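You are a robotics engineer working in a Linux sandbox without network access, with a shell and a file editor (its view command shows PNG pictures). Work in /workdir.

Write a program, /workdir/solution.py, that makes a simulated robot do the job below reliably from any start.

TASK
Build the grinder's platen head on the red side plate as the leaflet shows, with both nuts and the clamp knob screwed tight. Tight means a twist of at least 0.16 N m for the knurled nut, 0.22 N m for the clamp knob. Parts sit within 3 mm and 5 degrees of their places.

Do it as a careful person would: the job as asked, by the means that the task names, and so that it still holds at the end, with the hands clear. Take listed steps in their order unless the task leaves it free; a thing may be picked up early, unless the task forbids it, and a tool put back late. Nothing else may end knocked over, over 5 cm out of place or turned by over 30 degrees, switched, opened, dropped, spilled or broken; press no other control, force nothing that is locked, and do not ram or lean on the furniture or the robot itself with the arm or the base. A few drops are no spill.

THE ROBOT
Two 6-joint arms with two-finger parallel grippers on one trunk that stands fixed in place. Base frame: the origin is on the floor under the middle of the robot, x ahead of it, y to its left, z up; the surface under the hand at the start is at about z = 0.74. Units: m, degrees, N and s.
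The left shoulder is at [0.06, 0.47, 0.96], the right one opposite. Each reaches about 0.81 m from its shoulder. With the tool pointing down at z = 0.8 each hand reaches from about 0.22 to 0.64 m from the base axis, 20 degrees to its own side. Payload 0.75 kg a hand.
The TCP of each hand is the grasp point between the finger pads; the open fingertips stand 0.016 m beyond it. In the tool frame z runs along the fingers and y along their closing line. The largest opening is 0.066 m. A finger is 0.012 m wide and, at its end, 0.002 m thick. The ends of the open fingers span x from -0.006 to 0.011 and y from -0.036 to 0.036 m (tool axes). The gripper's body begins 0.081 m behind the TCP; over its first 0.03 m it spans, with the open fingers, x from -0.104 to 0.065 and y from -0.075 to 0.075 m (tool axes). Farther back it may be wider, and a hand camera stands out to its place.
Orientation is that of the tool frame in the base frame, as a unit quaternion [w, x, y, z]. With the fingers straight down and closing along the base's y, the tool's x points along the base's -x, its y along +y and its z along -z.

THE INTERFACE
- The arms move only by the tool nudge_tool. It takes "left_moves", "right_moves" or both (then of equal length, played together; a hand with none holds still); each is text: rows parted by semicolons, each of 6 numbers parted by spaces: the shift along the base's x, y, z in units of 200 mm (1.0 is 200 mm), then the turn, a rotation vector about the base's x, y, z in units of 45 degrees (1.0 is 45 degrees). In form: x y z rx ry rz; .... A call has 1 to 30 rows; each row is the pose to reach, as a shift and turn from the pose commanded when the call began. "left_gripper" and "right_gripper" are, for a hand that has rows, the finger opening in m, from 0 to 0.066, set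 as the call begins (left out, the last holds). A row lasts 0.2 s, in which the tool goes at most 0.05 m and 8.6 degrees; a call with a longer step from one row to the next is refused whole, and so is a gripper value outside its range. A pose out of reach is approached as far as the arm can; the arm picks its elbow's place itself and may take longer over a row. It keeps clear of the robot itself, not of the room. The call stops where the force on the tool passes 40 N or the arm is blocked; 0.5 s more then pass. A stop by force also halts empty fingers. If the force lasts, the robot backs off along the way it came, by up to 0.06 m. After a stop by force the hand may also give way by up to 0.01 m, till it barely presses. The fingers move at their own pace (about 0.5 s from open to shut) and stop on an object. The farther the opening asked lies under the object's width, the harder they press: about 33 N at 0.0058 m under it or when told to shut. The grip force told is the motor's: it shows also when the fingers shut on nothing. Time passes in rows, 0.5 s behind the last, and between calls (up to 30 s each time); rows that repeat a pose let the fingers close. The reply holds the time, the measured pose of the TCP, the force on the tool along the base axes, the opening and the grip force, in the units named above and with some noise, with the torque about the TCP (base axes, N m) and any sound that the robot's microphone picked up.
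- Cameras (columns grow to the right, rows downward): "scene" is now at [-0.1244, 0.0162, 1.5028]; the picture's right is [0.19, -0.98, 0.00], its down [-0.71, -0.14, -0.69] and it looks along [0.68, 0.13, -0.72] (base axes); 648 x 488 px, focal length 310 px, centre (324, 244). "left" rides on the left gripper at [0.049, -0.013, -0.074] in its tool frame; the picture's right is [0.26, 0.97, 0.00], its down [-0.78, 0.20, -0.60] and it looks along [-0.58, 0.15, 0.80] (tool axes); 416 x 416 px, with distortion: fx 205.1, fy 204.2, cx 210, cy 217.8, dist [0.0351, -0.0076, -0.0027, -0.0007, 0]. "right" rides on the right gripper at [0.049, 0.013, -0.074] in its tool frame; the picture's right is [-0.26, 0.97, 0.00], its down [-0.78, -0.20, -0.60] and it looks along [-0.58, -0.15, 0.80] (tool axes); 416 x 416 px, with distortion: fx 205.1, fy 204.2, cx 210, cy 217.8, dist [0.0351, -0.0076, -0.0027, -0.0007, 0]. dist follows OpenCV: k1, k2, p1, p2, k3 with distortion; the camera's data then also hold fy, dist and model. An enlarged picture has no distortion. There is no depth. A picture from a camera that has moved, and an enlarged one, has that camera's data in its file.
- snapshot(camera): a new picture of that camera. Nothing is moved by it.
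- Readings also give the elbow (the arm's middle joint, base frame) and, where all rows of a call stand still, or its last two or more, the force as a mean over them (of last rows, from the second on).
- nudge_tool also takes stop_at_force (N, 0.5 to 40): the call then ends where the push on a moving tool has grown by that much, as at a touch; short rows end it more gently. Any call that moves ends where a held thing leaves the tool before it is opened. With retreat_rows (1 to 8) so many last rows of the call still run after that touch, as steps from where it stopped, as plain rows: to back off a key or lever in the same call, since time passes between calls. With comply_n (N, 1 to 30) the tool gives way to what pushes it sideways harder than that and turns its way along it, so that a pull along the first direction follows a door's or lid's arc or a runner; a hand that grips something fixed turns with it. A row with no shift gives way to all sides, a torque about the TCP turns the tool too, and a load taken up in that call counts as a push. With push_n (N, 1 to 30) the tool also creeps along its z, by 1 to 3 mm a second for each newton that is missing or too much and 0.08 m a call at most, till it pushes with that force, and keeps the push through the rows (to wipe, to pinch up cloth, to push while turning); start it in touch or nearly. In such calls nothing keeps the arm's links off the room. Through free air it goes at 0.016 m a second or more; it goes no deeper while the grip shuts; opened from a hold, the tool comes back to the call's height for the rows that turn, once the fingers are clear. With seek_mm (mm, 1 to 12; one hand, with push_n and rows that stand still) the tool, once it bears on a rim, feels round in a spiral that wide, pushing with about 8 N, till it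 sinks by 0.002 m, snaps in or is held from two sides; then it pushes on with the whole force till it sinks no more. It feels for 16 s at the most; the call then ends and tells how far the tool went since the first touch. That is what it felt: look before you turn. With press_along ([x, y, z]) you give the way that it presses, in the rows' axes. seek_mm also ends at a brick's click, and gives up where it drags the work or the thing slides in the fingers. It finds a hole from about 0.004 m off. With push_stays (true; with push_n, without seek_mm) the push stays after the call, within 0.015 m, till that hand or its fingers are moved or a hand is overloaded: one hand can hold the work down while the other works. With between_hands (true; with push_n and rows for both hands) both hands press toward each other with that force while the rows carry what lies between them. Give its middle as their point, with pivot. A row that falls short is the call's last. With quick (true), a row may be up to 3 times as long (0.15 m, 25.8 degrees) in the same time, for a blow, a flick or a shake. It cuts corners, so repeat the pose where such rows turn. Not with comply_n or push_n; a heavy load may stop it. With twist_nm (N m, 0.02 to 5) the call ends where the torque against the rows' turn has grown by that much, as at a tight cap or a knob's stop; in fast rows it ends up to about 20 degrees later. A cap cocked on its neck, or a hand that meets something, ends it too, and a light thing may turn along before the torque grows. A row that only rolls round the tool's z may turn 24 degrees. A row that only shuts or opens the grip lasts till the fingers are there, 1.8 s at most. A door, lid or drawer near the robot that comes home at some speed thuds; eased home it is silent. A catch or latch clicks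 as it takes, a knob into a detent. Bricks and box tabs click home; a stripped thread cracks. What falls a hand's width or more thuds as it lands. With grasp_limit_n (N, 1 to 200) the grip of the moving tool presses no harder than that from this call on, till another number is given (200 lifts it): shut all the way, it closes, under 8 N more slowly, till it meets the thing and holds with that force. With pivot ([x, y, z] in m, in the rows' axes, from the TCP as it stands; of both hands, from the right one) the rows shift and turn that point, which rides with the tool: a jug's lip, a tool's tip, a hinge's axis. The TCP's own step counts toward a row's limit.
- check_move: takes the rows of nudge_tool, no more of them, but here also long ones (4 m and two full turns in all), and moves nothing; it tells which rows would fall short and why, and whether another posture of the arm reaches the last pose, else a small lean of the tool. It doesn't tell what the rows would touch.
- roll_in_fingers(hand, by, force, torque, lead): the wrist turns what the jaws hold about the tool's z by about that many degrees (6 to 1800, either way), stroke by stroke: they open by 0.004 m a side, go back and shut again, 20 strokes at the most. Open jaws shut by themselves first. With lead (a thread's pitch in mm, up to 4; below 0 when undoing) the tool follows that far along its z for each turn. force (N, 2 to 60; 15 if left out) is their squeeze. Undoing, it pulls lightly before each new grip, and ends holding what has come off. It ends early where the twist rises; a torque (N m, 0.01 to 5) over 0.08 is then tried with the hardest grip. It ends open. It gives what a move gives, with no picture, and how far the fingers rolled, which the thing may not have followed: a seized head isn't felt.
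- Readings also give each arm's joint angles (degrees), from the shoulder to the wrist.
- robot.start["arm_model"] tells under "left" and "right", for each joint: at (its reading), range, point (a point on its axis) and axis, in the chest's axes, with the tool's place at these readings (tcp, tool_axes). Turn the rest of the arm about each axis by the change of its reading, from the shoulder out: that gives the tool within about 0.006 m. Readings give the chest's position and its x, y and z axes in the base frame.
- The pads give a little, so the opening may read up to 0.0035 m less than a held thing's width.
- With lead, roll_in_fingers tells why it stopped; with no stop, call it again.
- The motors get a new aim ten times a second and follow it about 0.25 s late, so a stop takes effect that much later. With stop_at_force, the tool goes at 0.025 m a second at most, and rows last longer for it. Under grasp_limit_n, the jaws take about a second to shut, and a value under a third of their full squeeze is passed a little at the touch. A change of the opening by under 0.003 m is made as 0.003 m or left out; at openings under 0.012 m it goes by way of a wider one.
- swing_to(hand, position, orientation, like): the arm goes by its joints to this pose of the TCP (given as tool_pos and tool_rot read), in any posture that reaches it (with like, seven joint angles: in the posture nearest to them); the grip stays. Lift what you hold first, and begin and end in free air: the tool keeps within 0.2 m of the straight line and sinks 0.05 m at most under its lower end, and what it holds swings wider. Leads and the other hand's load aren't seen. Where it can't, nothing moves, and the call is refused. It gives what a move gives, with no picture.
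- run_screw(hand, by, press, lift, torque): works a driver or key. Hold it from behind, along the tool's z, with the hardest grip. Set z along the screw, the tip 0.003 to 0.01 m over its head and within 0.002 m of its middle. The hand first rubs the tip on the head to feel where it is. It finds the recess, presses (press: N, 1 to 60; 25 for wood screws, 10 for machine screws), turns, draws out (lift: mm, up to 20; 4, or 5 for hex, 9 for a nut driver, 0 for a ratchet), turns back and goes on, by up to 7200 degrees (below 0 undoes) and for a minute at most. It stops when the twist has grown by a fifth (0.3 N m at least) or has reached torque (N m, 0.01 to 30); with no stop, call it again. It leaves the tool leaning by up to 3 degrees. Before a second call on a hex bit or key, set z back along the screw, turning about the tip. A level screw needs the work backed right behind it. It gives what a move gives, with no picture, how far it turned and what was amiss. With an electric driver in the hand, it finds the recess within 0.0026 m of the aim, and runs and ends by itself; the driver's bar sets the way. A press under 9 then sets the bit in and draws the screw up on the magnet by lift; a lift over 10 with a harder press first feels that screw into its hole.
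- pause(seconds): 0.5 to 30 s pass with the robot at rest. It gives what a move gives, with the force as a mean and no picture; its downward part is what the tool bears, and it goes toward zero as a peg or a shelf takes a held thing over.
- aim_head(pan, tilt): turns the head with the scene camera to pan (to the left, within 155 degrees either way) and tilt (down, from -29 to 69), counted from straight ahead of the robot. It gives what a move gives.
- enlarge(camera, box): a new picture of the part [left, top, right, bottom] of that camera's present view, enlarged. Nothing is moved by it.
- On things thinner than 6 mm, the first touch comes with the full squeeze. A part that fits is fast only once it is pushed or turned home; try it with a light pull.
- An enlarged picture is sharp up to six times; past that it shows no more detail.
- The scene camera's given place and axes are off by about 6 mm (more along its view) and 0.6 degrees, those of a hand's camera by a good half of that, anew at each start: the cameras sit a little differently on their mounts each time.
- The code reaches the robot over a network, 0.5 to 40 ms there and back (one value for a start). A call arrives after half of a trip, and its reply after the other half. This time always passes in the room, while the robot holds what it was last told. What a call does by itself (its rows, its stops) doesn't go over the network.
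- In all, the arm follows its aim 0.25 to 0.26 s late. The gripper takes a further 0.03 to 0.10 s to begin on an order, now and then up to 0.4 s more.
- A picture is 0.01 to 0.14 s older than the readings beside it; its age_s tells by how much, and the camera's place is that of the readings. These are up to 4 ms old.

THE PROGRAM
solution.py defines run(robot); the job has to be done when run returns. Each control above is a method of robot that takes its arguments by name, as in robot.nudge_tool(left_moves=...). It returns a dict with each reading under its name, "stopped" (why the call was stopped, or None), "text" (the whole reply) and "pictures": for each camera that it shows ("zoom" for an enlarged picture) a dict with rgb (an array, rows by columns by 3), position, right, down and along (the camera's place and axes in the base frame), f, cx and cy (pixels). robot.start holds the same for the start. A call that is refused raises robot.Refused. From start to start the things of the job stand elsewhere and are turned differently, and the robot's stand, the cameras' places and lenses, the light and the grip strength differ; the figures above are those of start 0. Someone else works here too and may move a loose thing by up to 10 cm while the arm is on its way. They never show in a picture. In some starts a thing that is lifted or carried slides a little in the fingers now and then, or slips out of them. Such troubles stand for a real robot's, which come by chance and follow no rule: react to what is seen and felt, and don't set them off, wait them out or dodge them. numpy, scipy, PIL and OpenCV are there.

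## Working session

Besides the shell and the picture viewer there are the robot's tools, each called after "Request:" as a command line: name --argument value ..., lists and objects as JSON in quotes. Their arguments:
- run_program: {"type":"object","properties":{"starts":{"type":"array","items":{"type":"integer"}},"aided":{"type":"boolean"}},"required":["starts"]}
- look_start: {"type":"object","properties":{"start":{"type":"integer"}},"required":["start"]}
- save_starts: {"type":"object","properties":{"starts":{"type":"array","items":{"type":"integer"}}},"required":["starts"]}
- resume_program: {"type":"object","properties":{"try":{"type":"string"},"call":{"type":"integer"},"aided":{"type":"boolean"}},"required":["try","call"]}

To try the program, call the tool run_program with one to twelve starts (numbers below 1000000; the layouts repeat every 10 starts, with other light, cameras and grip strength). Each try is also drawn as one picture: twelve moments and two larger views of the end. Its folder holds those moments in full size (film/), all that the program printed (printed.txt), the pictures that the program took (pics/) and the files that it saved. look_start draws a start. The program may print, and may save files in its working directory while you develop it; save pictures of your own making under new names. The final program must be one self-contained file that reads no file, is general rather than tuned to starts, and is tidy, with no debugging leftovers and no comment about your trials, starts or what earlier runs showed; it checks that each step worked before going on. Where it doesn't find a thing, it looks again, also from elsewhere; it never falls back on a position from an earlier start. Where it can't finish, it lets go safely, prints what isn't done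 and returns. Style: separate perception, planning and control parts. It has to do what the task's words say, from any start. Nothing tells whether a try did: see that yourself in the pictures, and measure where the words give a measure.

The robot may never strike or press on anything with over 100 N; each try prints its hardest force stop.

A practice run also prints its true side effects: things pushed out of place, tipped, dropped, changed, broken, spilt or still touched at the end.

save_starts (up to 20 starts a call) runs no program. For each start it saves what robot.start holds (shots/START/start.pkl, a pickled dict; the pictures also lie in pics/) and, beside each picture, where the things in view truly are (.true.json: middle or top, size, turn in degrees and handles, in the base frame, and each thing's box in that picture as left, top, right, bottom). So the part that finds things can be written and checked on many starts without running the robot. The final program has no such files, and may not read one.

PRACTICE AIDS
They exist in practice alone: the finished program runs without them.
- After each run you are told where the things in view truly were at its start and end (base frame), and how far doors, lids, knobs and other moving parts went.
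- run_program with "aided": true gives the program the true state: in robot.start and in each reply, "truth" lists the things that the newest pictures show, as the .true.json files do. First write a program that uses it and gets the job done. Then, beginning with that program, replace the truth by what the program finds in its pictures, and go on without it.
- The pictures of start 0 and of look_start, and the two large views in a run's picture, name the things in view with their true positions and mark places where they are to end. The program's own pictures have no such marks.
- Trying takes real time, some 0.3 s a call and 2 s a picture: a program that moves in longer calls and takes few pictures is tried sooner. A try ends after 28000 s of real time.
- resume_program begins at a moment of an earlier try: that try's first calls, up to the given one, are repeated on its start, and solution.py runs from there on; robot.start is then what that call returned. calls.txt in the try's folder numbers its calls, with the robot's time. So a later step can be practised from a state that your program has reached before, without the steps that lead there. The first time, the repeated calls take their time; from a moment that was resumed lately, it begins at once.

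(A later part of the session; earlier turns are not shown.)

```bash
cd /workdir; d=$(ls -d runs/* | tail -1); head -c 14000 $d/log.txt
```

```text
5 plate [486.9 -10.2 796.0] 0.01 0.96
11 found [('washer', 1.0, [536, 272]), ('washer', 1.0, [542, 333]), ('spacer', 1.0, [406, 223]), ('platen', 0.99, [660, -185]), ('spacer', 0.99, [468, 217]), ('black wheel', 0.99, [378, -302]), ('nut', 0.94, [384, -164]), ('blue wheel', 0.88, [636, -311]), ('nut', 0.87, [387, -102]), ('bearing', 0.86, [419, 346]), ('sleeve', 0.81, [450, -105]), ('sleeve', 0.79, [446, -167]), ('bearing', 0.78, [481, 340]), ('bearing', 0.77, [413, 285]), ('bearing', 0.74, [474, 278]), ('clamp knob', 0.72, [529, 210])]
15 tips left [1.6 3.2 6.5] 0.98
17  fix 0.97 139 [ -7.5 -16.8   0.6] [-1.5 -2.2 -1.9]
19  fix 0.94 64 [-1.5 -2.3 -0.9] [-0.3  0.0  0.1]
21  fix 0.97 147 [-1.6  4.3  0.1] [-0.4  0.0 -0.2]
23  fix 0.96 127 [-0.6  1.0 -0.3] [ 0.5 -0.4  0.4]
25  fix 0.94 137 [-1.9 -0.4 -0.6] [-0.1 -0.3  0.3]
27  fix 0.95 151 [-1.0  0.6 -0.9] [ 0.0 -0.2 -0.0]
31 tips right [ 2.4  1.4 -1.0] 1.00
33  fix 0.95 109 [ -4.9 -14.7   2.2] [-0.4  1.2 -2.6]
35  fix 1.00 159 [ 1.1 -0.1 -0.1] [-0.2 -0.1  0.0]
37  fix 0.93 81 [-1.5  1.6 -0.2] [-0.1 -0.1 -0.0]
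39  fix 0.95 135 [-0.9  2.0 -0.7] [ 0.3 -0.0  0.1]
41  fix 0.94 171 [-0.3 -0.2  0.6] [ 0.0 -0.1 -0.0]
43  fix 0.96 188 [-1.1 -0.3 -0.7] [ 0.2 -0.0  0.1]
43 CARRY spacer left cost 11.91 tilt 8.00 from [406.3 223.2 757.0] -35.48 to [486.9  79.8 796.0] -42.43
46  look spacer 0.99 94 [ 0.8 -0.8 -0.3] [ 0.0  0.0 -0.0]
51  look spacer 0.98 155 [-0.5 -0.3  0.0] [-0.0  0.0  0.0]
56  at grasp [-0.6 -0.7 -0.3]
57  gripped 18.70 32.80 [-0.1 -0.9 -0.3]
59  look spacer 0.95 62 [ 0.3 -1.3  0.4] [ 0.2 -0.1  0.0]
59    truth [ 2.9 10.9  0.5] tilt 0 mine 0.11 at [0.409, 0.232, 0.788]
61  look spacer 0.97 60 [ 0.1 -0.0 -0.2] [ 0.1  0.0 -0.0]
61    truth [ 4.6 10.2 -1.1] tilt 0 mine 0.29 at [0.491, 0.091, 0.904]
63  fix 0.93 303 [ 1.4 -0.2 -1.0] [ 0.1 -0.1 -0.1]
64  at entry [-0.0  0.5 -0.1]
64    truth [ 3.2  9.7 -0.1] tilt 0 mine 0.10 at [0.49, 0.09, 0.891]
65  entered [ 0.7 -0.1  0.9]
66  down [ 0.6 -1.2  0.5] [0.7, 0.0, 1.4]
69  look spacer 0.94 91 [0.0 0.1 1.2] [ 0.0 -0.0 -0.0]
69    truth [ 3.1 10.2  0.0] tilt 0 mine 0.00 at [0.49, 0.09, 0.802]
69 CARRY spacer left cost 0.00 tilt 0.00 from [467.9 216.7 757.0] -31.84 to [280.0 -10.0 740.0] -65.38
71  look spacer 0.96 93 [ 1.4 -1.2 -0.5] [-0.0  0.0 -0.0]
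73  look spacer 0.96 155 [-1.2  0.3  0.3] [ 0.0  0.0 -0.0]
77  at grasp [-1.0 -0.2  0.8]
78  gripped 18.70 33.30 [-0.5 -0.4  0.9]
80  look spacer 0.89 65 [ 0.3 -0.9 -0.0] [ 0.2 -0.0  0.0]
80    truth [ 2.4 11.6  1.0] tilt 0 mine 0.24 at [0.47, 0.227, 0.787]
82  look spacer 0.89 62 [ 0.0 -0.0 -0.1] [ 0.2 -0.1  0.0]
82    truth [ 5.2 11.5 -1.4] tilt 0 mine 0.30 at [0.284, -0.001, 0.761]
84  at entry [ 0.1 -0.3 -0.2]
84    truth [ 4.9 11.3 -1.8] tilt 0 mine 0.08 at [0.285, 0.001, 0.748]
85  down [ 0.8 -0.8  1.4] [-0.6, -0.2, 7.4]
88  look spacer 0.92 141 [ 1.0 -0.7  1.7] [-0.0  0.0  0.0]
88    truth [ 6.0 10.0  0.0] tilt 0 mine 0.00 at [0.286, 0.0, 0.746]
88 CARRY spacer right cost 11.66 tilt 8.00 from [280.0 -10.0 740.0] 64.44 to [ 486.9 -100.2  796.0] 40.90
91  look spacer 0.96 86 [ 4.4 -1.5  0.8] [-0.0 -0.0 -0.0]
94  look spacer 0.97 147 [-0.2  0.1 -0.1] [-0.0 -0.0 -0.0]
96  at grasp [-0.1 -1.0  0.8]
97  gripped 18.40 32.60 [1.2 0.9 0.9]
99  look spacer 1.00 88 [1.7 2.0 0.3] [-0.1 -0.2 -0.0]
99    truth [ 2.1 11.3 -1.0] tilt 0 mine 0.54 at [0.287, 0.001, 0.769]
101  look spacer 1.00 91 [ 0.1  0.0 -0.2] [-0.0 -0.2 -0.0]
101    truth [ 4.1 11.1 -1.8] tilt 0 mine 0.16 at [0.494, -0.091, 0.901]
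103  fix 0.94 327 [ 0.4  1.0 -1.9] [0.1 0.1 0.1]
108  at entry [-0.1  0.1  0.2]
108    truth [ 3.2 10.1 -0.4] tilt 0 mine 0.05 at [0.49, -0.09, 0.891]
109  entered [0.4 0.4 1.2]
110  down [ 0.4 -0.4  0.6] [-0.7, -1.4, 5.9]
113  look spacer 0.96 99 [-0.8 -0.2  1.8] [-0.0 -0.0 -0.0]
113    truth [ 3.1 10.2  0.0] tilt 0 mine 0.00 at [0.49, -0.09, 0.802]
113 CARRY bearing left cost 0.84 tilt 8.00 from [419.2 346.4 757.0] -18.99 to [486.9  79.8 808.0] -42.43
116  look bearing 0.95 300 [ 1.1 -0.1 -0.6] [ 0.0  0.0 -0.0]
118  look bearing 0.89 418 [ 0.1 -0.1 -0.3] [ 0.0  0.0 -0.0]
121  at grasp [-0.4 -0.7 -0.2]
122  gripped 30.10 33.00 [ 0.4 -0.6 -0.1]
124  look bearing 0.92 376 [ 0.5 -0.9  0.1] [-0.4  0.2 -0.0]
124    truth [ 2.2 10.9  0.6] tilt 1 mine 0.58 at [0.423, 0.356, 0.787]
126  look bearing 0.98 378 [-0.1  0.0  0.0] [-0.0  0.1 -0.0]
126    truth [ 4.6  9.5 -1.0] tilt 1 mine 0.28 at [0.491, 0.087, 0.902]
128  fix 0.94 317 [ 0.7 -0.1 -0.2] [ 0.1 -0.1 -0.0]
131  at entry [0.7 0.5 0.6]
131    truth [ 3.5  9.7 -0.8] tilt 0 mine 0.10 at [0.491, 0.09, 0.89]
132  entered [0.8 0.3 1.3]
133  down [-0.0 -0.7  0.6] [-0.7, -0.6, 4.4]
136  look bearing 0.96 340 [-0.6  0.3  2.3] [0.0 0.0 0.0]
136    truth [ 3.1 10.2 -0.0] tilt 0 mine 0.00 at [0.49, 0.09, 0.813]
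136 CARRY bearing left cost 0.00 tilt 0.00 from [480.6 339.8 757.0] -17.20 to [290.0   0.0 740.0] -63.92
138  look bearing 0.92 300 [ 1.7 -0.2 -0.5] [ 0.0  0.0 -0.0]
141  look bearing 0.91 444 [-0.5 -0.1 -0.1] [ 0.0  0.0 -0.0]
144  at grasp [ 0.7  0.0 -0.0]
145  gripped 30.10 33.20 [ 0.8 -0.0  0.1]
147  look bearing 0.87 379 [0.0 0.1 0.0] [ 0.4  0.7 -0.0]
147    truth [ 2.6 10.8  1.3] tilt 0 mine 1.10 at [0.484, 0.351, 0.787]
149  look bearing 0.91 367 [ 0.1 -0.1 -0.2] [-0.3 -0.5 -0.0]
149    truth [ 4.3 10.8 -2.3] tilt 1 mine 0.84 at [0.293, 0.009, 0.759]
151  at entry [ 0.1 -0.3 -0.2]
151    truth [ 4.9 11.3 -1.8] tilt 0 mine 0.10 at [0.295, 0.011, 0.747]
152  down [ 0.9 -2.4  1.7] [1.1, -0.9, 7.9]
155  look bearing 0.84 371 [ 1.1 -2.6  1.7] [ 0.0 -0.0  0.0]
155    truth [5.0 9.0 0.0] tilt 0 mine 0.00 at [0.295, 0.009, 0.745]
155 CARRY bearing right cost 0.64 tilt 8.00 from [290.0   0.0 740.0] 63.92 to [ 486.9 -100.2  808.0] 40.90
158  look bearing 0.80 224 [ 3.5 -3.4 -0.1] [-0.0 -0.0 -0.0]
160  look bearing 0.87 378 [-0.1 -0.1  0.2] [-0.0  0.0 -0.0]
162  at grasp [ 0.4 -0.2  0.5]
163  gripped 30.70 33.10 [0.2 0.3 0.6]
165  look bearing 0.98 374 [0.2 0.4 0.1] [-0.4 -0.1 -0.0]
165    truth [ 1.8 12.2  0.5] tilt 0 mine 0.68 at [0.295, 0.009, 0.769]
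167  look bearing 0.94 369 [-0.1 -0.1  0.1] [-0.1  0.1  0.0]
167    truth [ 4.1 11.1 -1.4] tilt 0 mine 0.38 at [0.492, -0.092, 0.901]
169  fix 0.94 339 [ 0.3  0.1 -0.5] [0.1 0.1 0.1]
173  at entry [-0.6 -1.0 -2.2]
173    truth [ 3.7 11.2 -1.0] tilt 0 mine 0.35 at [0.49, -0.09, 0.887]
174  entered [0.4 0.2 0.4]
175  down [-0.0 -0.5  1.6] [-2.0, -2.1, 6.0]
178  look bearing 0.94 341 [-1.2 -1.1  2.2] [-0.0  0.0 -0.0]
178    truth [ 3.1 10.2 -0.0] tilt 0 mine 0.00 at [0.49, -0.09, 0.813]
178 CARRY sleeve right cost 0.11 tilt 0.00 from [ 445.9 -167.4  757.0] 18.10 to [280.0 -10.0 740.0] 64.44
180  look sleeve 0.98 112 [-1.0 -0.8  1.5] [ 0.0 -0.0  0.0]
182  look sleeve 0.81 140 [ 0.1 -0.2  0.6] [ 0.0 -0.0 -0.0]
185  at grasp [ 0.4  0.3 -0.2]
186  gripped 16.60 33.10 [ 0.6 -0.0 -0.1]
188  look sleeve 0.79 93 [ 0.5 -0.1 -1.4] [-0.2  0.4 -0.0]
188    truth [ 4.0 11.5 -1.0] tilt 0 mine 0.62 at [0.449, -0.157, 0.799]
190  look sleeve 0.94 102 [ 0.1 -0.0 -0.0] [-0.0 -0.1 -0.0]
190    truth [ 2.3 11.4  1.6] tilt 1 mine 0.37 at [0.281, 0.003, 0.776]
194  at entry [ 0.2 -0.3  0.4]
194    truth [ 1.8 11.3  1.6] tilt 1 mine 0.23 at [0.282, 0.001, 0.764]
195  down [-0.5  0.7 -1.2] [-0.2, 0.1, 5.0]
198  look sleeve 0.95 148 [-0.8  0.9 -0.2] [-0.0 -0.0 -0.0]
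198    truth [ 1.0 13.0  0.0] tilt 0 mine 0.00 at [0.281, 0.003, 0.758]
198 CARRY sleeve left cost 1.48 tilt 8.00 from [280.0 -10.0 740.0] -65.38 to [486.9  79.8 818.0] -42.43
201  look sleeve 0.98 99 [-2.9  1.6  1.2] [-0.0  0.0  0.0]
204  look sleeve 0.98 155 [-0.2 -0.3  0.2] [-0.0  0.0  0.0]
206  at grasp [ 0.4  0.8 -0.3]
207  gripped 16.60 33.30 [ 1.0 -0.7  0.1]
209  look sleeve 0.92 71 [ 1.1 -1.1 -0.1] [-0.2 -0.1  0.0]
209    truth [ 4.6 10.9 -1.1] tilt 0 mine 0.11 at [0.282, 0.002, 0.781]
211  look sleeve 0.70 58 [-0.1  0.1  0.1] [ 0.2  0.2 -0.0]
211    truth [ 3.8 10.3 -0.4] tilt 0 mine 0.23 at [0.492, 0.092, 0.916]
213  fix 0.88 458 [ 0.2 -0.3 -0.4] [ 0.0 -0.1 -0.0]
219  at entry [-0.4  0.9  0.2]
219    truth [ 3.6 10.3  0.6] tilt 0 mine 0.29 at [0.49, 0.091, 0.904]
220  entered [ 1.2 -0.3  0.3]
221  down [ 0.5 -1.2 -0.5] [1.5, 0.2, 4.5]
224  look sleeve 0.22 17 [ 0.2 -0.2  0.3] [ 0.0 -0.0  0.0]
224    truth [ 3.1 10.2 -0.0] tilt 0 mine 0.00 at [0.49, 0.09, 0.836]
224 CARRY sleeve right cost 8.82 tilt 15.00 from [ 449.5 -105.5  757.0] 3.10 to [ 486.9 -100.2  818.0] 40.90
227  look sleeve 1.00 109 [-0.9 -1.5  0.9] [-0.0  0.0 -0.0]
230  look sleeve 0.98 162 [-0.0  0.0  0.0] [ 0.0 -0.0 -0.0]
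232  at grasp [0.1 0.2 0.1]
233  gripped 16.60 32.70 [0.9 0.9 0.2]
235  look sleeve 0.95 107 [ 1.2  1.0 -0.1] [0.0 0.2 0.0]
235    truth [ 3.9 10.9 -0.7] tilt 0 mine 0.33 at [0.453, -0.096, 0.798]
237  look sleeve 0.65 72 [ 0.2 -0.1 -0.2] [-0.1 -0.1 -0.0]
237    truth [ 3.4 10.6 -0.4] tilt 0 mine 0.28 at [0.491, -0.089, 0.914]
239  fix 0.93 575 [ 1.2  0.8 -0.4] [-0.1  0.3  0.1]
243  at entry [ 0.1 -0.1 -0.5]
243    truth [ 2.0 10.3  0.3] tilt 1 mine 0.10 at [0.489, -0.09, 0.903]
244  entered [1.0 0.4 1.4]
245  down [ 0.7 -0.4  0.0] [-1.6, -2.0, 3.3]
248  look sleeve 0.16 13 [1.0 0.2 0.0] [-0.0 -0.0 -0.0]
248    truth [ 3.1 10.2 -0.0] tilt 0 mine 0.00 at [0.49, -0.09, 0.836]
248 CARRY black wheel right cost 0.00 tilt 0.00 from [ 378.3 -301.9  740.1] 27.84 to [300.0   0.0 740.0] 62.95
250  look black wheel 1.00 265 [-1.5 -0.4  1.9] [ 0.0 -0.0  0.0]
254  look black wheel 1.00 332 [-0.3 -0.2  0.1] [-0.0  0.0 -0.0]
257  at grasp [-0.3 -0.4  0.4]
258  gripped 48.40 33.00 [-0.8 -1.0  0.5]
260  look black wheel 0.92 302 [-0.6 -0.8  0.1] [-0.1  0.2 -0.0]
260    truth [ 4.7 10.6 -2.5] tilt 1 mine 0.77 at [0.378, -0.294, 0.788]
262  look black wheel 0.91 290 [ 0.1 -0.1  0.0] [-0.0 -0.0 -0.0]
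262    truth [ 2.1 11.6  0.6] tilt 0 mine 0.24 at [0.3, 0.011, 0.781]
263  at entry [-0.5 -0.5  1.5]
263    truth [ 1.5 11.5  0.5] tilt 0 mine 0.12 at [0.301, 0.011, 0.77]
264  down [-0.1  0.0 -0.8] [-2.1, -3.1, 4.1]
267  look black wheel 0.87 283 [-0.9 -0.2 -0.8] [-0.0  0.0  0.0]
267    truth [ 1.0 12.0  0.0] tilt 0 mine 0.00 at [0.301, 0.012, 0.764]
267 CARRY black wheel left cost 1.84 tilt 8.00 from [300.0   0.0 740.0] -62.95 to [486.9  79.8 812.0] -42.43
270  look black wheel 1.00 236 [-2.8  1.4  1.5] [-0.0 -0.0 -0.0]
274  look black wheel 1.00 305 [ 0.2 -0.0 -0.2] [-0.0 -0.0  0.0]
278  at grasp [ 0.7 -1.0 -0.2]
279  gripped 49.30 33.20 [ 1.0 -0.9 -0.2]
281  look black wheel 0.94 312 [ 0.6 -0.3 -0.0] [-0.2 -0.1  0.0]
281    truth [ 4.6 10.9 -0.8] tilt 0 mine 0.28 at [0.302, 0.014, 0.786]
283  look black wheel 0.93 311 [-0.0  0.0 -0.0] [0.0 0.0 0.0]
283    truth [3.8 9.7 0.1] tilt 0 mine 0.19 at [0.493, 0.09, 0.918]
285  fix 0.84 316 [-0.1 -0.0  0.3] [-0.1 -0.1 -0.1]
290  at entry [-0.2  0.5 -2.2]
290    truth [ 3.4  9.7 -0.0] tilt 0 mine 0.27 at [0.49, 0.09, 0.907]
291  entered [ 0.5  0.1 -0.2]
292  down [ 0.3 -0.3  0.2] [1.2, -0.8, 3.8]
295  look black wheel 1.00 322 [-0.4  0.8  0.4] [0.0 0.0 0.0]
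295    truth [ 4.1 10.2 -0.0] tilt 0 mine 0.00 at [0.491, 0.09, 0.836]
295 CARRY blue wheel right cost 4.18 tilt 15.00 from [ 635.6 -311.1  739.9] 55.43 to [ 486.9 -100.2  812.0] 40.90
298  look blue wheel 0.97 217 [1.0 0.2 2.3] [ 0.0 -0.0  0.0]
300  look blue wheel 0.97 308 [-1.1 -0.3 -0.1] [-0.0  0.0  0.0]
306  at grasp [-1.2  0.1  0.1]
307  gripped 49.90 33.10 [-1.3 -0.0  0.2]
309  look blue wheel 0.92 320 [-1.2  0.1 -0.0] [-0.1  0.2  0.0]
309    truth [ 3.9 10.8 -2.1] tilt 1 mine 1.23 at [0.635, -0.302, 0.781]
311  look blue wheel 0.93 323 [-0.1  0.1  0.0] [0.1 0.1 0.0]
311    truth [ 3.3 10.4 -0.5] tilt 0 mine 0.53 at [0.489, -0.088, 0.914]
313  fix 0.89 410 [0.7 1.2 0.1] [-0.3  0.2  0.0]
318  at entry [ 0.4 -1.0 -1.3]
318    truth [ 2.7  9.2 -1.0] tilt 0 mine 0.23 at [0.49, -0.092, 0.907]
319  entered [ 0.2  0.3 -0.6]
320  down [ 0.8 -0.1  0.5] [0.2, 0.1, 4.1]
323  look blue wheel 0.81 244 [0.8 0.7 1.0] [-0.0  0.0  0.0]
323    truth [ 4.1 10.2 -0.0] tilt 0 mine 0.00 at [0.491, -0.09, 0.836]
323 CARRY bearing left cost 38.24 tilt 8.00 from [412.7 284.7 757.0] -27.71 to [486.9  79.8 854.0] -32.43
326  look bearing 0.90 271 [ 0.8 -0.3 -0.5] [0.0 0.0 0.0]
328  look bearing 0.82 373 [ 0.0 -0.8 -0.2] [-0.0  0.0  0.0]
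330  at grasp [-1.2 -0.0 -0.7]
331  gripped 30.40 33.30 [-1.4  0.4 -0.6]
333  look bearing 0.92 370 [-0.9 -0.0  0.2] [-0.3  0.7  0.0]
333    truth [ 2.7 11.0  0.5] tilt 1 mine 0.94 at [0.415, 0.294, 0.788]
335  look bearing 0.95 377 [-0.1 -0.0  0.1] [-0.4  0.2 -0.0]
335    truth [ 3.7  9.6 -0.4] tilt 0 mine 0.61 at [0.49, 0.089, 0.904]
337  fix 0.91 435 [-0.7 -0.3 -0.1] [ 0.2 -0.3  0.1]
338  at entry [-0.2 -0.5  1.3]
338    truth [ 4.3 10.7 -0.5] tilt 0 mine 0.09 at [0.491, 0.09, 0.891]
339  entered [ 0.1 -1.4  1.2]
340  down [-1.0 -0.9  4.2] [-1.5, 0.3, 6.0]
343  look bearing 0.93 276 [-0.9 -0.3  1.1] [ 0.0 -0.0  0.0]
343    truth [ 3.1 10.2 -0.0] tilt 0 mine 0.00 at [0.49, 0.09, 0.859]
343 CARRY bearing left cost 0.00 tilt 0.00 from [474.2 278.2 757.1] -24.84 to [290.0   0.0 740.0] -63.92
345  look bearing 0.88 276 [ 0.6 -0.5 -0.6] [-0.0  0.0  0.0]
347  look bearing 0.91 433 [-0.4  0.0  0.0] [ 0.0  0.0 -0.0]
354  at grasp [ 0.2 -0.5 -1.0]
355  gripped 30.10 32.70 [-0.4  0.1 -0.7]
357  look bearing 0.90 380 [-0.6 -0.1  0.1] [-0.2  1.0  0.0]
357    truth [ 2.5 11.1  0.8] tilt 1 mine 1.12 at [0.476, 0.289, 0.788]
359  look bearing 0.90 357 [ 0.1 -0.1 -0.1] [-0.0 -0.3 -0.0]
359    truth [ 4.9 11.0 -1.5] tilt 1 mine 0.48 at [0.293, 0.009, 0.761]
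360  at entry [-0.4  0.3 -0.0]
360    truth [ 4.4 10.7 -2.0] tilt 0 mine 0.07 at [0.294, 0.011, 0.747]
361  down [ 0.3 -1.6  1.5] [-3.6, 6.3, 5.9]
364  look bearing 0.86 383 [ 0.6 -1.8  1.7] [ 0.0 -0.0 -0.0]
364    truth [ 5.0 10.0  0.0] tilt 0 mine 0.00 at [0.295, 0.01, 0.745]
364 CARRY bearing right cost 38.05 tilt 8.00 from [290.0   0.0 740.0] 63.92 to [ 486.9 -100.2  854.0] 50.90
367  look bearing 0.81 228 [ 3.5 -2.9 -0.6] [-0.0  0.0 -0.0]
369  look bearing 0.85 369 [-0.3 -0.1  0.2] [-0.0  0.0 -0.0]
372  at grasp [ 0.6 -0.2  0.3]
373  gripped 30.10 33.20 [0.5 0.6
```

```bash
cd /workdir; head -12 runs/013_start0/calls.txt | cut -c1-150; tail -2 runs/013_start0/calls.txt | cut -c1-150; tail -5 runs/013_start0/log.txt; ls runs/013_start0/film; du -sh runs/013_start0; df -h /workdir | tail -1
```

```text
1 2.2 s swing_to
2 4.1 s swing_to
3 5.3 s aim_head
4 5.3 s enlarge
5 5.3 s enlarge
6 5.6 s enlarge
7 5.6 s enlarge
8 5.7 s enlarge
9 5.7 s enlarge
10 5.7 s enlarge
11 5.8 s enlarge
12 18.9 s enlarge
452 762.2 s enlarge
453 767.8 s nudge_tool
447    truth [ 3.2 10.4 -0.1] tilt 0 mine 0.18 at [0.49, -0.09, 0.887]
448  entered [0.9 0.4 0.2]
449  down [ 0.2 -0.2  1.7] [-0.6, 0.5, 5.7]
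452  look washer 0.94 64 [-0.1 -0.3  0.4] [-0.0  0.0  0.0]
452    truth [ 3.1 10.2  0.5] tilt 0 mine 0.00 at [0.49, -0.09, 0.867]
00_0s.png
01_31s.png
02_71s.png
03_99s.png
04_131s.png
05_169s.png
06_246s.png
07_316s.png
08_397s.png
09_493s.png
10_683s.png
11_768s.png
39M	runs/013_start0
/dev/vda        252G  1.6G   80G   2% /
```

View /workdir/runs/013_start0/film.png

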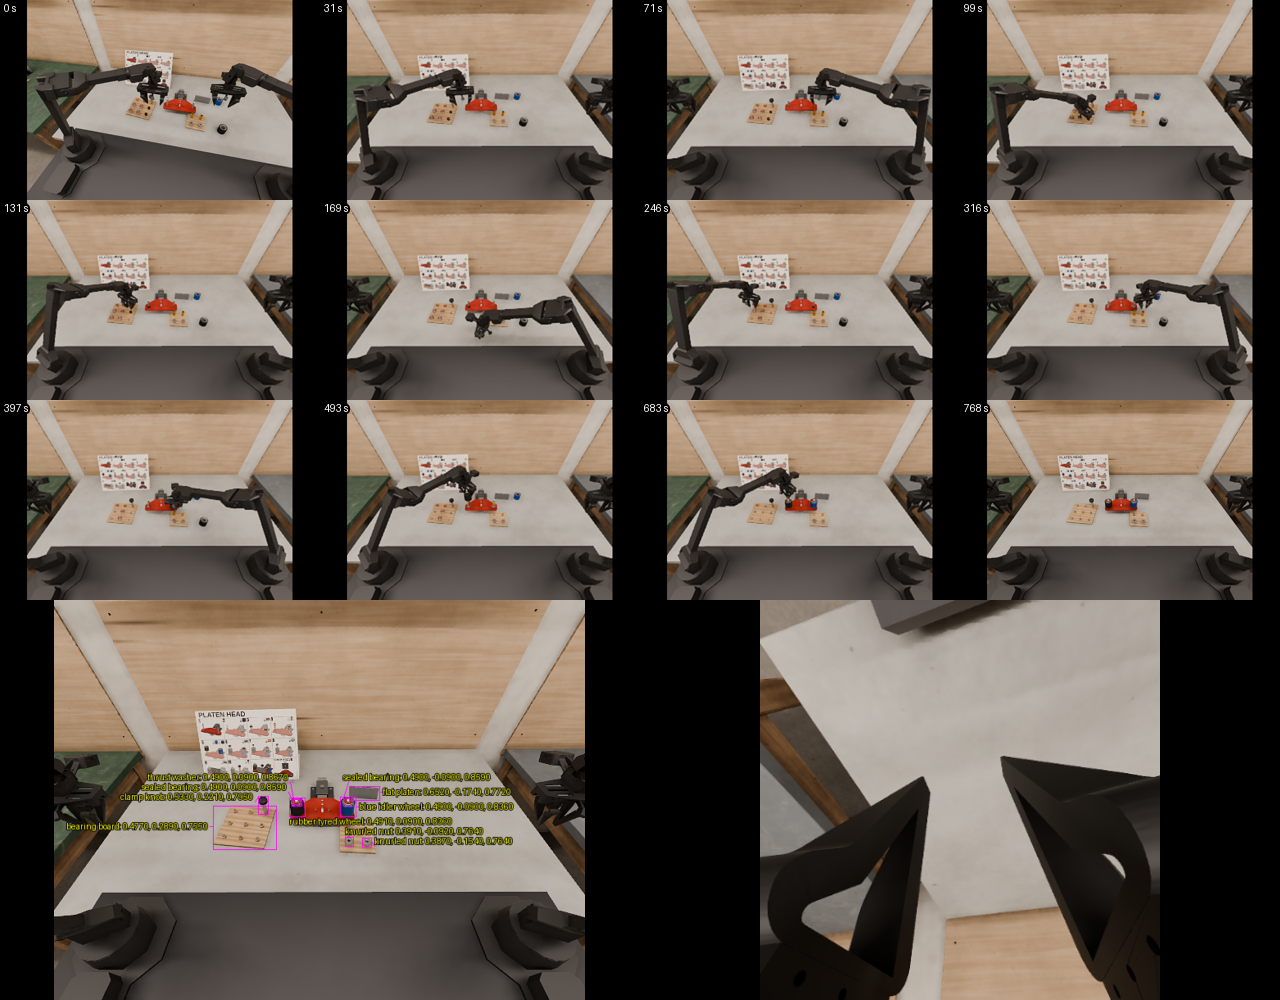

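```bash
cd /workdir && ls && wc -l src/*.py && cat build.py && cat src/00* src/10_geometry.py src/20_shapes.py
```

```text
an1.py
an2.py
ba1.py
ba2.py
build.py
col0.py
det0.py
dv.py
fing0.py
geo0.py
kin0.py
ld.py
lib0.py
mont.py
pics
plat0.py
poses0.pkl
runs
shots
sol.py
solution.py
src
start0
vis0.py
x1.py
x2.py
  131 src/10_geometry.py
  199 src/20_shapes.py
  124 src/30_arm_model.py
  335 src/40_perception.py
  133 src/50_planning.py
  144 src/60_control.py
  247 src/70_job.py
   45 src/90_dbg.py
 1358 total
import glob,sys,re
def build(extra=None,final=False,out='solution.py'):
    txt='\n\n'.join(open(f).read().rstrip('\n')+'\n' for f in sorted(glob.glob('/workdir/src/[0-9]*.py')) if not(final and 'dbg' in f))
    if final: txt=''.join(l for l in txt.splitlines(True) if '#DBG' not in l)
    if extra: txt+='\n\n'+open(extra).read()
    open('/workdir/'+out,'w').write(txt); compile(txt,out,'exec')
if __name__=='__main__':
    a=sys.argv[1:]
    if a==['final']: build(final=True)
    else: build(a[0] if a else None); build(out='sol.py')
"""Builds the platen head of a belt grinder with two arms.

The parts are, in order: geometry, the shapes of the things, the arm model, perception,
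planning, control and the job. Lengths are in metres, and poses are 4x4 matrices in the base
frame. A hand's pose is that of the point midway between its fingertips.
"""
import itertools
from collections import namedtuple
from dataclasses import dataclass, field
import pickle, time  #DBG

import cv2
import numpy as np
from scipy.spatial import ConvexHull
from scipy.spatial.transform import Rotation

MM = 0.001
DEG = np.pi / 180
UP = np.array([0.0, 0.0, 1.0])


class Trouble(Exception):
    """A step did not work."""


# ======================================================================================
# Geometry
# ======================================================================================

def frame(position=(0, 0, 0), rotation=None):
    pose = np.eye(4)
    pose[:3, 3] = position
    if rotation is not None:
        pose[:3, :3] = rotation
    return pose


def inverse(pose):
    return frame(-pose[:3, :3].T @ pose[:3, 3], pose[:3, :3].T)


def apply(pose, points):
    return points @ pose[:3, :3].T + pose[:3, 3]


def twist(x):
    """The pose with the shift x[:3] and the rotation vector x[3:]."""
    return frame(x[:3], Rotation.from_rotvec(x[3:]).as_matrix())


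def untwist(pose):
    return np.r_[pose[:3, 3], Rotation.from_matrix(pose[:3, :3]).as_rotvec()]


def turn(axis, angle):
    """The pose that is turned about the axis with this index."""
    i, j = (axis + 1) % 3, (axis + 2) % 3
    pose = np.eye(4)
    pose[i, i] = pose[j, j] = np.cos(angle)
    pose[j, i] = np.sin(angle)
    pose[i, j] = -pose[j, i]
    return pose


def raised(pose, height):
    return frame(UP * height) @ pose


def difference(a, b):
    """The shift and the turn, in base axes, that lead from pose b to pose a."""
    return np.r_[a[:3, 3] - b[:3, 3], Rotation.from_matrix(a[:3, :3] @ b[:3, :3].T).as_rotvec()]


def displaced(pose, x):
    """The pose shifted by x[:3] and turned about its own origin by x[3:], in base axes."""
    return frame(pose[:3, 3] + x[:3], Rotation.from_rotvec(x[3:]).as_matrix() @ pose[:3, :3])


def between(a, b, step, angle):
    """Evenly spaced poses after a, up to and including b."""
    x = difference(b, a)
    count = int(np.ceil(max(np.linalg.norm(x[:3]) / step, np.linalg.norm(x[3:]) / angle, 1)))
    return [displaced(a, x * k / count) for k in range(1, count + 1)]


def heading(pose):
    return np.arctan2(pose[1, 0], pose[0, 0])


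def lean(pose):
    return np.arccos(np.clip(pose[2, 2], -1, 1))


def upright(pose):
    return frame(pose[:3, 3]) @ turn(2, heading(pose))


def wrapped(angle):
    return (angle + np.pi) % (2 * np.pi) - np.pi


def apart(a, b):
    """The level distance of two points."""
    return np.linalg.norm(np.asarray(a)[..., :2] - np.asarray(b)[..., :2], axis=-1)


def grid(*axes):
    return np.stack(np.meshgrid(*axes, indexing="ij"), -1).reshape(-1, len(axes))


def span(half, step):
    count = int(round(half / step))
    return np.arange(-count, count + 1) * step


def lathe(profile, centre=(0, 0), sides=48):
    """Points on the circles (radius, height) about an upright axis; given in mm."""
    angles = np.arange(sides) * 2 * np.pi / sides
    circle = np.c_[np.cos(angles), np.sin(angles)]
    return MM * np.vstack([np.c_[circle * r + centre, np.full(sides, z)] for r, z in profile])


def drum(radius, chamfer, height, foot=0):
    top = foot + height
    return lathe([(radius - chamfer, foot), (radius, foot + chamfer),
                  (radius, top - chamfer), (radius - chamfer, top)])


def block(xs, ys, zs):
    """The points of a lattice; given in mm."""
    return MM * grid(xs, ys, zs)
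# ======================================================================================
# Shapes of the things
# ======================================================================================

TABLE = 0.74
PEG_SEAT = TABLE + 17 * MM
PLATE_TOP = TABLE + 56 * MM
AXLE_TOP = 85.2 * MM
STUD_TOP = 20.5 * MM
AXLES = {"left": MM * np.array([0, 90, 0]), "right": MM * np.array([0, -90, 0])}
STUD = MM * np.array([14, 0, 0])
PLATEN_FOOT = 8 * MM

# How the colour changes from outside an outline to its inside.
REDDER = np.array([1.0, -1.0, 0.0])
BLUER = np.array([-1.0, 0.0, 1.0])
WARMER = np.array([1.0, 0.0, -1.0])
DARKER = np.full(3, -0.5)
EITHER = np.zeros(3)


def solid(points):
    """The face planes of the convex body round these points."""
    return np.unique(ConvexHull(points).equations.round(6), axis=0)


def post(radius, foot, top, centre=(0, 0)):
    return solid(lathe([(radius, foot), (radius, top)], centre, 24))


class Shape:
    """Convex features (points, colour change) that show as outlines, and convex solids."""

    def __init__(self, features=(), solids=()):
        self.features, self.solids = list(features), list(solids)

    def __add__(self, other):
        return Shape(self.features + other.features, self.solids + other.solids)

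    def at(self, pose):
        back = inverse(pose)
        return Shape([(apply(pose, points), cue) for points, cue in self.features],
                     [planes @ back for planes in self.solids])


def plate_shape():
    corners = np.array([[-26.64, -117.8], [25.81, -117.8], [85.03, -39.77],
                        [85.03, 39.77], [25.81, 117.8], [-26.64, 117.8]])
    sides = corners - np.roll(corners, 1, 0)
    normals = sides[:, ::-1] * [1, -1] / np.linalg.norm(sides, axis=1, keepdims=True)
    rim = []
    for corner, a, b in zip(corners, normals, np.roll(normals, -1, 0)):
        centre = corner - 15.7 * (a + b) / (1 + a @ b)
        angles = np.arctan2(a[1], a[0]) + np.arccos(a @ b) * np.linspace(0, 1, 8)
        for radius, z in ((14.86, 0), (15.7, -0.84), (15.7, -9.71), (14.86, -10.55)):
            rim.append(np.c_[centre + radius * np.c_[np.cos(angles), np.sin(angles)], [z] * 8])
    rim = MM * np.vstack(rim)
    shape = Shape([(rim, REDDER)], [solid(rim[::7])])
    for side in (1, -1):
        axle, pin = (0, 90 * side), (14, 25 * side)
        shape += Shape([(lathe([(5.9, 0), (5.9, 71.5)], axle), EITHER),
                        (lathe([(5, 72.5), (5, 83.1), (2.9, 85.2)], axle), EITHER),
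                        (lathe([(3.7, 0), (3.7, 9.85), (2.5, 11.05)], pin), -REDDER)],
                       [post(5.9, 0.6, 71.3, axle), post(5, 69, 84, axle)])
    shape += Shape([(lathe([(4.05, 0), (4.05, 18.4), (1.9, 20.5)], (14, 0)), -REDDER)]
                   + [(lathe([(4.3, 0), (3, 1)], (x, 0)), -REDDER) for x in (52.3, 72.35)],
                   [post(4, 0.6, 19, (14, 0)), solid(block((95, 185), (-30, 30), (-56, 8)))])
    return shape


def platen_shape():
    face = np.vstack([block((-38.6, -34.1), (-58, 58), (0, 63.3)),
                      block((-39.3, -33.4), (-57.3, 57.3), (0, 63.3)),
                      block((-38.6, -34.1), (-57.3, 57.3), (0, 64))])
    foot = block((-33.4, 17.7), (-37, 37), (0, 8))
    holes = [(lathe([(4.2, 8)], (0, y)), DARKER) for y in (-25, 0, 25)]
    return Shape([(face, EITHER), (foot, EITHER)] + holes, [solid(face), solid(foot)])


def hand_shape(opening):
    """The fingers, in the frame of their tips."""
    solids = []
    for side in (1, -1):
        inner = opening / 2 / MM
        finger = np.vstack([block((-5, 5), (inner, inner + 1.6), (0,)),
                            block((-27.3, 18), (inner + 6.2, inner + 30), (-65,))])
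        root = block((-30, 30), (inner + 4, inner + 30), (-100, -55))
        solids += [solid(finger * [1, side, 1]), solid(root * [1, side, 1])]
    return Shape([], solids)


def fingertip_shape(opening):
    """The outlines of the fingers' ends; a collar hides where the model is cut off."""
    shape = Shape()
    for side in (1, -1):
        inner = opening / 2 / MM
        finger = np.vstack([block((-4.95,), (inner, inner + 1.6), (-0.26,)),
                            block((4.95,), (inner, inner + 1.6), (0,)),
                            block((-15.2, 10.95), (inner + 2.86, inner + 14.87), (-30,))])
        collar = block((-17, 13), (inner + 1, inner + 17), (-32, -26))
        shape += Shape([(finger * [1, side, 1], DARKER)], [solid(collar * [1, side, 1])])
    return shape


def hand_points(opening):
    """Points on the underside of the whole gripper, in the frame of the fingertips."""
    inner = opening / 2 / MM
    finger = np.vstack([block(np.linspace(-5 - 0.343 * up, 5 + 0.2 * up, 3 + up // 20),
                              inner + np.linspace(0.095 * up, 1.6 + 0.44 * up, 2 + up // 30), (-up,))
                        for up in range(0, 71, 7)])
    return np.vstack([finger, finger * [1, -1, 1],
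                      block(span(30, 10), span(75, 10), (-97,)),
                      block(np.arange(36, 67, 10), span(30, 10), (-84,)),
                      block(np.arange(-112, -30, 10), span(30, 10), (-106,))])


@dataclass(eq=False)
class Kind:
    """A kind of part. Its frame has its origin in the middle of its underside."""
    name: str
    radius: float
    height: float
    shape: Shape
    colour: str
    coloured: np.ndarray        # points that show the colour when seen from above
    plain: np.ndarray           # points that do not

    @property
    def hull(self):
        return np.vstack([points for points, _ in self.shape.features])


def ring(name, radius, height, features, colour, coloured, plain):
    return Kind(name, radius * MM, height * MM, Shape(features, [post(radius, 0, height)]),
                colour, lathe(coloured, sides=8), lathe(plain, sides=8))


def wheel(name, cue, colour):
    features = [(drum(25.18, 1.15, 48), cue), (lathe([(20.48, 48)]), -cue)]
    return ring(name, 25.4, 48, features, colour, [(22.8, 48)], [(18.3, 48)])


PLATE = plate_shape()
SPACER = ring("spacer", 10, 12, [(drum(9.87, 0.39, 12), DARKER)],
              "black", [(8, 12)], [(19, 6)])
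BEARING = ring("bearing", 16, 10, [(drum(15.7, 0.56, 10), EITHER), (lathe([(13.32, 10)]), REDDER),
                                   (lathe([(9.29, 10)]), -REDDER)],
               "red", [(11.3, 10)], [(7, 10), (15.3, 10)])
SLEEVE = ring("sleeve", 9, 36, [(drum(8.83, 0.12, 36), WARMER), (lathe([(6.27, 35)]), DARKER)],
              "brass", [(5, 8), (5, 18), (7.6, 36)], [(16, 36)])
BLACK_WHEEL = wheel("black wheel", DARKER, "black")
BLUE_WHEEL = wheel("blue wheel", BLUER, "blue")
WASHER = ring("washer", 12, 5, [(drum(11.97, 0.44, 5), REDDER)],
              "orange", [(9.3, 5)], [(18, 3)])
NUT = ring("nut", 15, 14, [(drum(14.3, 0.3, 14), EITHER), (lathe([(6.28, 14)]), EITHER)],
           "steel", [(10, 14)], [(24, 7)])
KNOB = Kind("clamp knob", 17 * MM, 77 * MM,
            Shape([(lathe([(15.7, 61), (16.35, 61.7), (16.35, 74.5), (13.5, 77.3)]), DARKER),
                   (lathe([(7, 0), (7, 62)]), EITHER)],
                  [post(16.3, 61, 75), post(7, 0, 62)]),
            "black", lathe([(5, 77), (12, 75)], sides=8), lathe([(27, 70)], sides=8))
PLATEN = Kind("platen", 70 * MM, 64 * MM, platen_shape(), "grey",
              block((-37,), (-52, -26, 0, 26, 52), (10, 32, 56)),
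              np.vstack([block((-37,), (-68, 68), (10, 32, 56)),
                         block((-44,), (-40, 0, 40), (-8,))]))
STOCK = {SPACER: 2, BEARING: 4, SLEEVE: 2, BLACK_WHEEL: 1, BLUE_WHEEL: 1,
         WASHER: 2, NUT: 2, PLATEN: 1, KNOB: 1}


@dataclass(eq=False)
class Thing:
    kind: Kind
    pose: np.ndarray
    fitted: bool = False

    @property
    def place(self):
        return self.pose[:3, 3]


@dataclass
class Bench:
    """What is known of the plate and the parts."""
    plate: np.ndarray
    things: list = field(default_factory=list)
    free_spots: np.ndarray = None       # rows of x, y and the radius of bare table round them

    def loose(self, kind=None):
        return [thing for thing in self.things if not thing.fitted and kind in (None, thing.kind)]

    def fixture(self, without=None):
        """The plate with the parts that are on it, in the plate's frame."""
        return sum((thing.kind.shape.at(inverse(self.plate) @ thing.pose) for thing in self.things
                    if thing.fitted and thing is not without), PLATE)

    def solids(self, without=None):
        shapes = [PLATE.at(self.plate)] + [thing.kind.shape.at(thing.pose)
                                           for thing in self.things if thing is not without]
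        return [planes for shape in shapes for planes in shape.solids]cat: 'src/00*': No such file or directory
```

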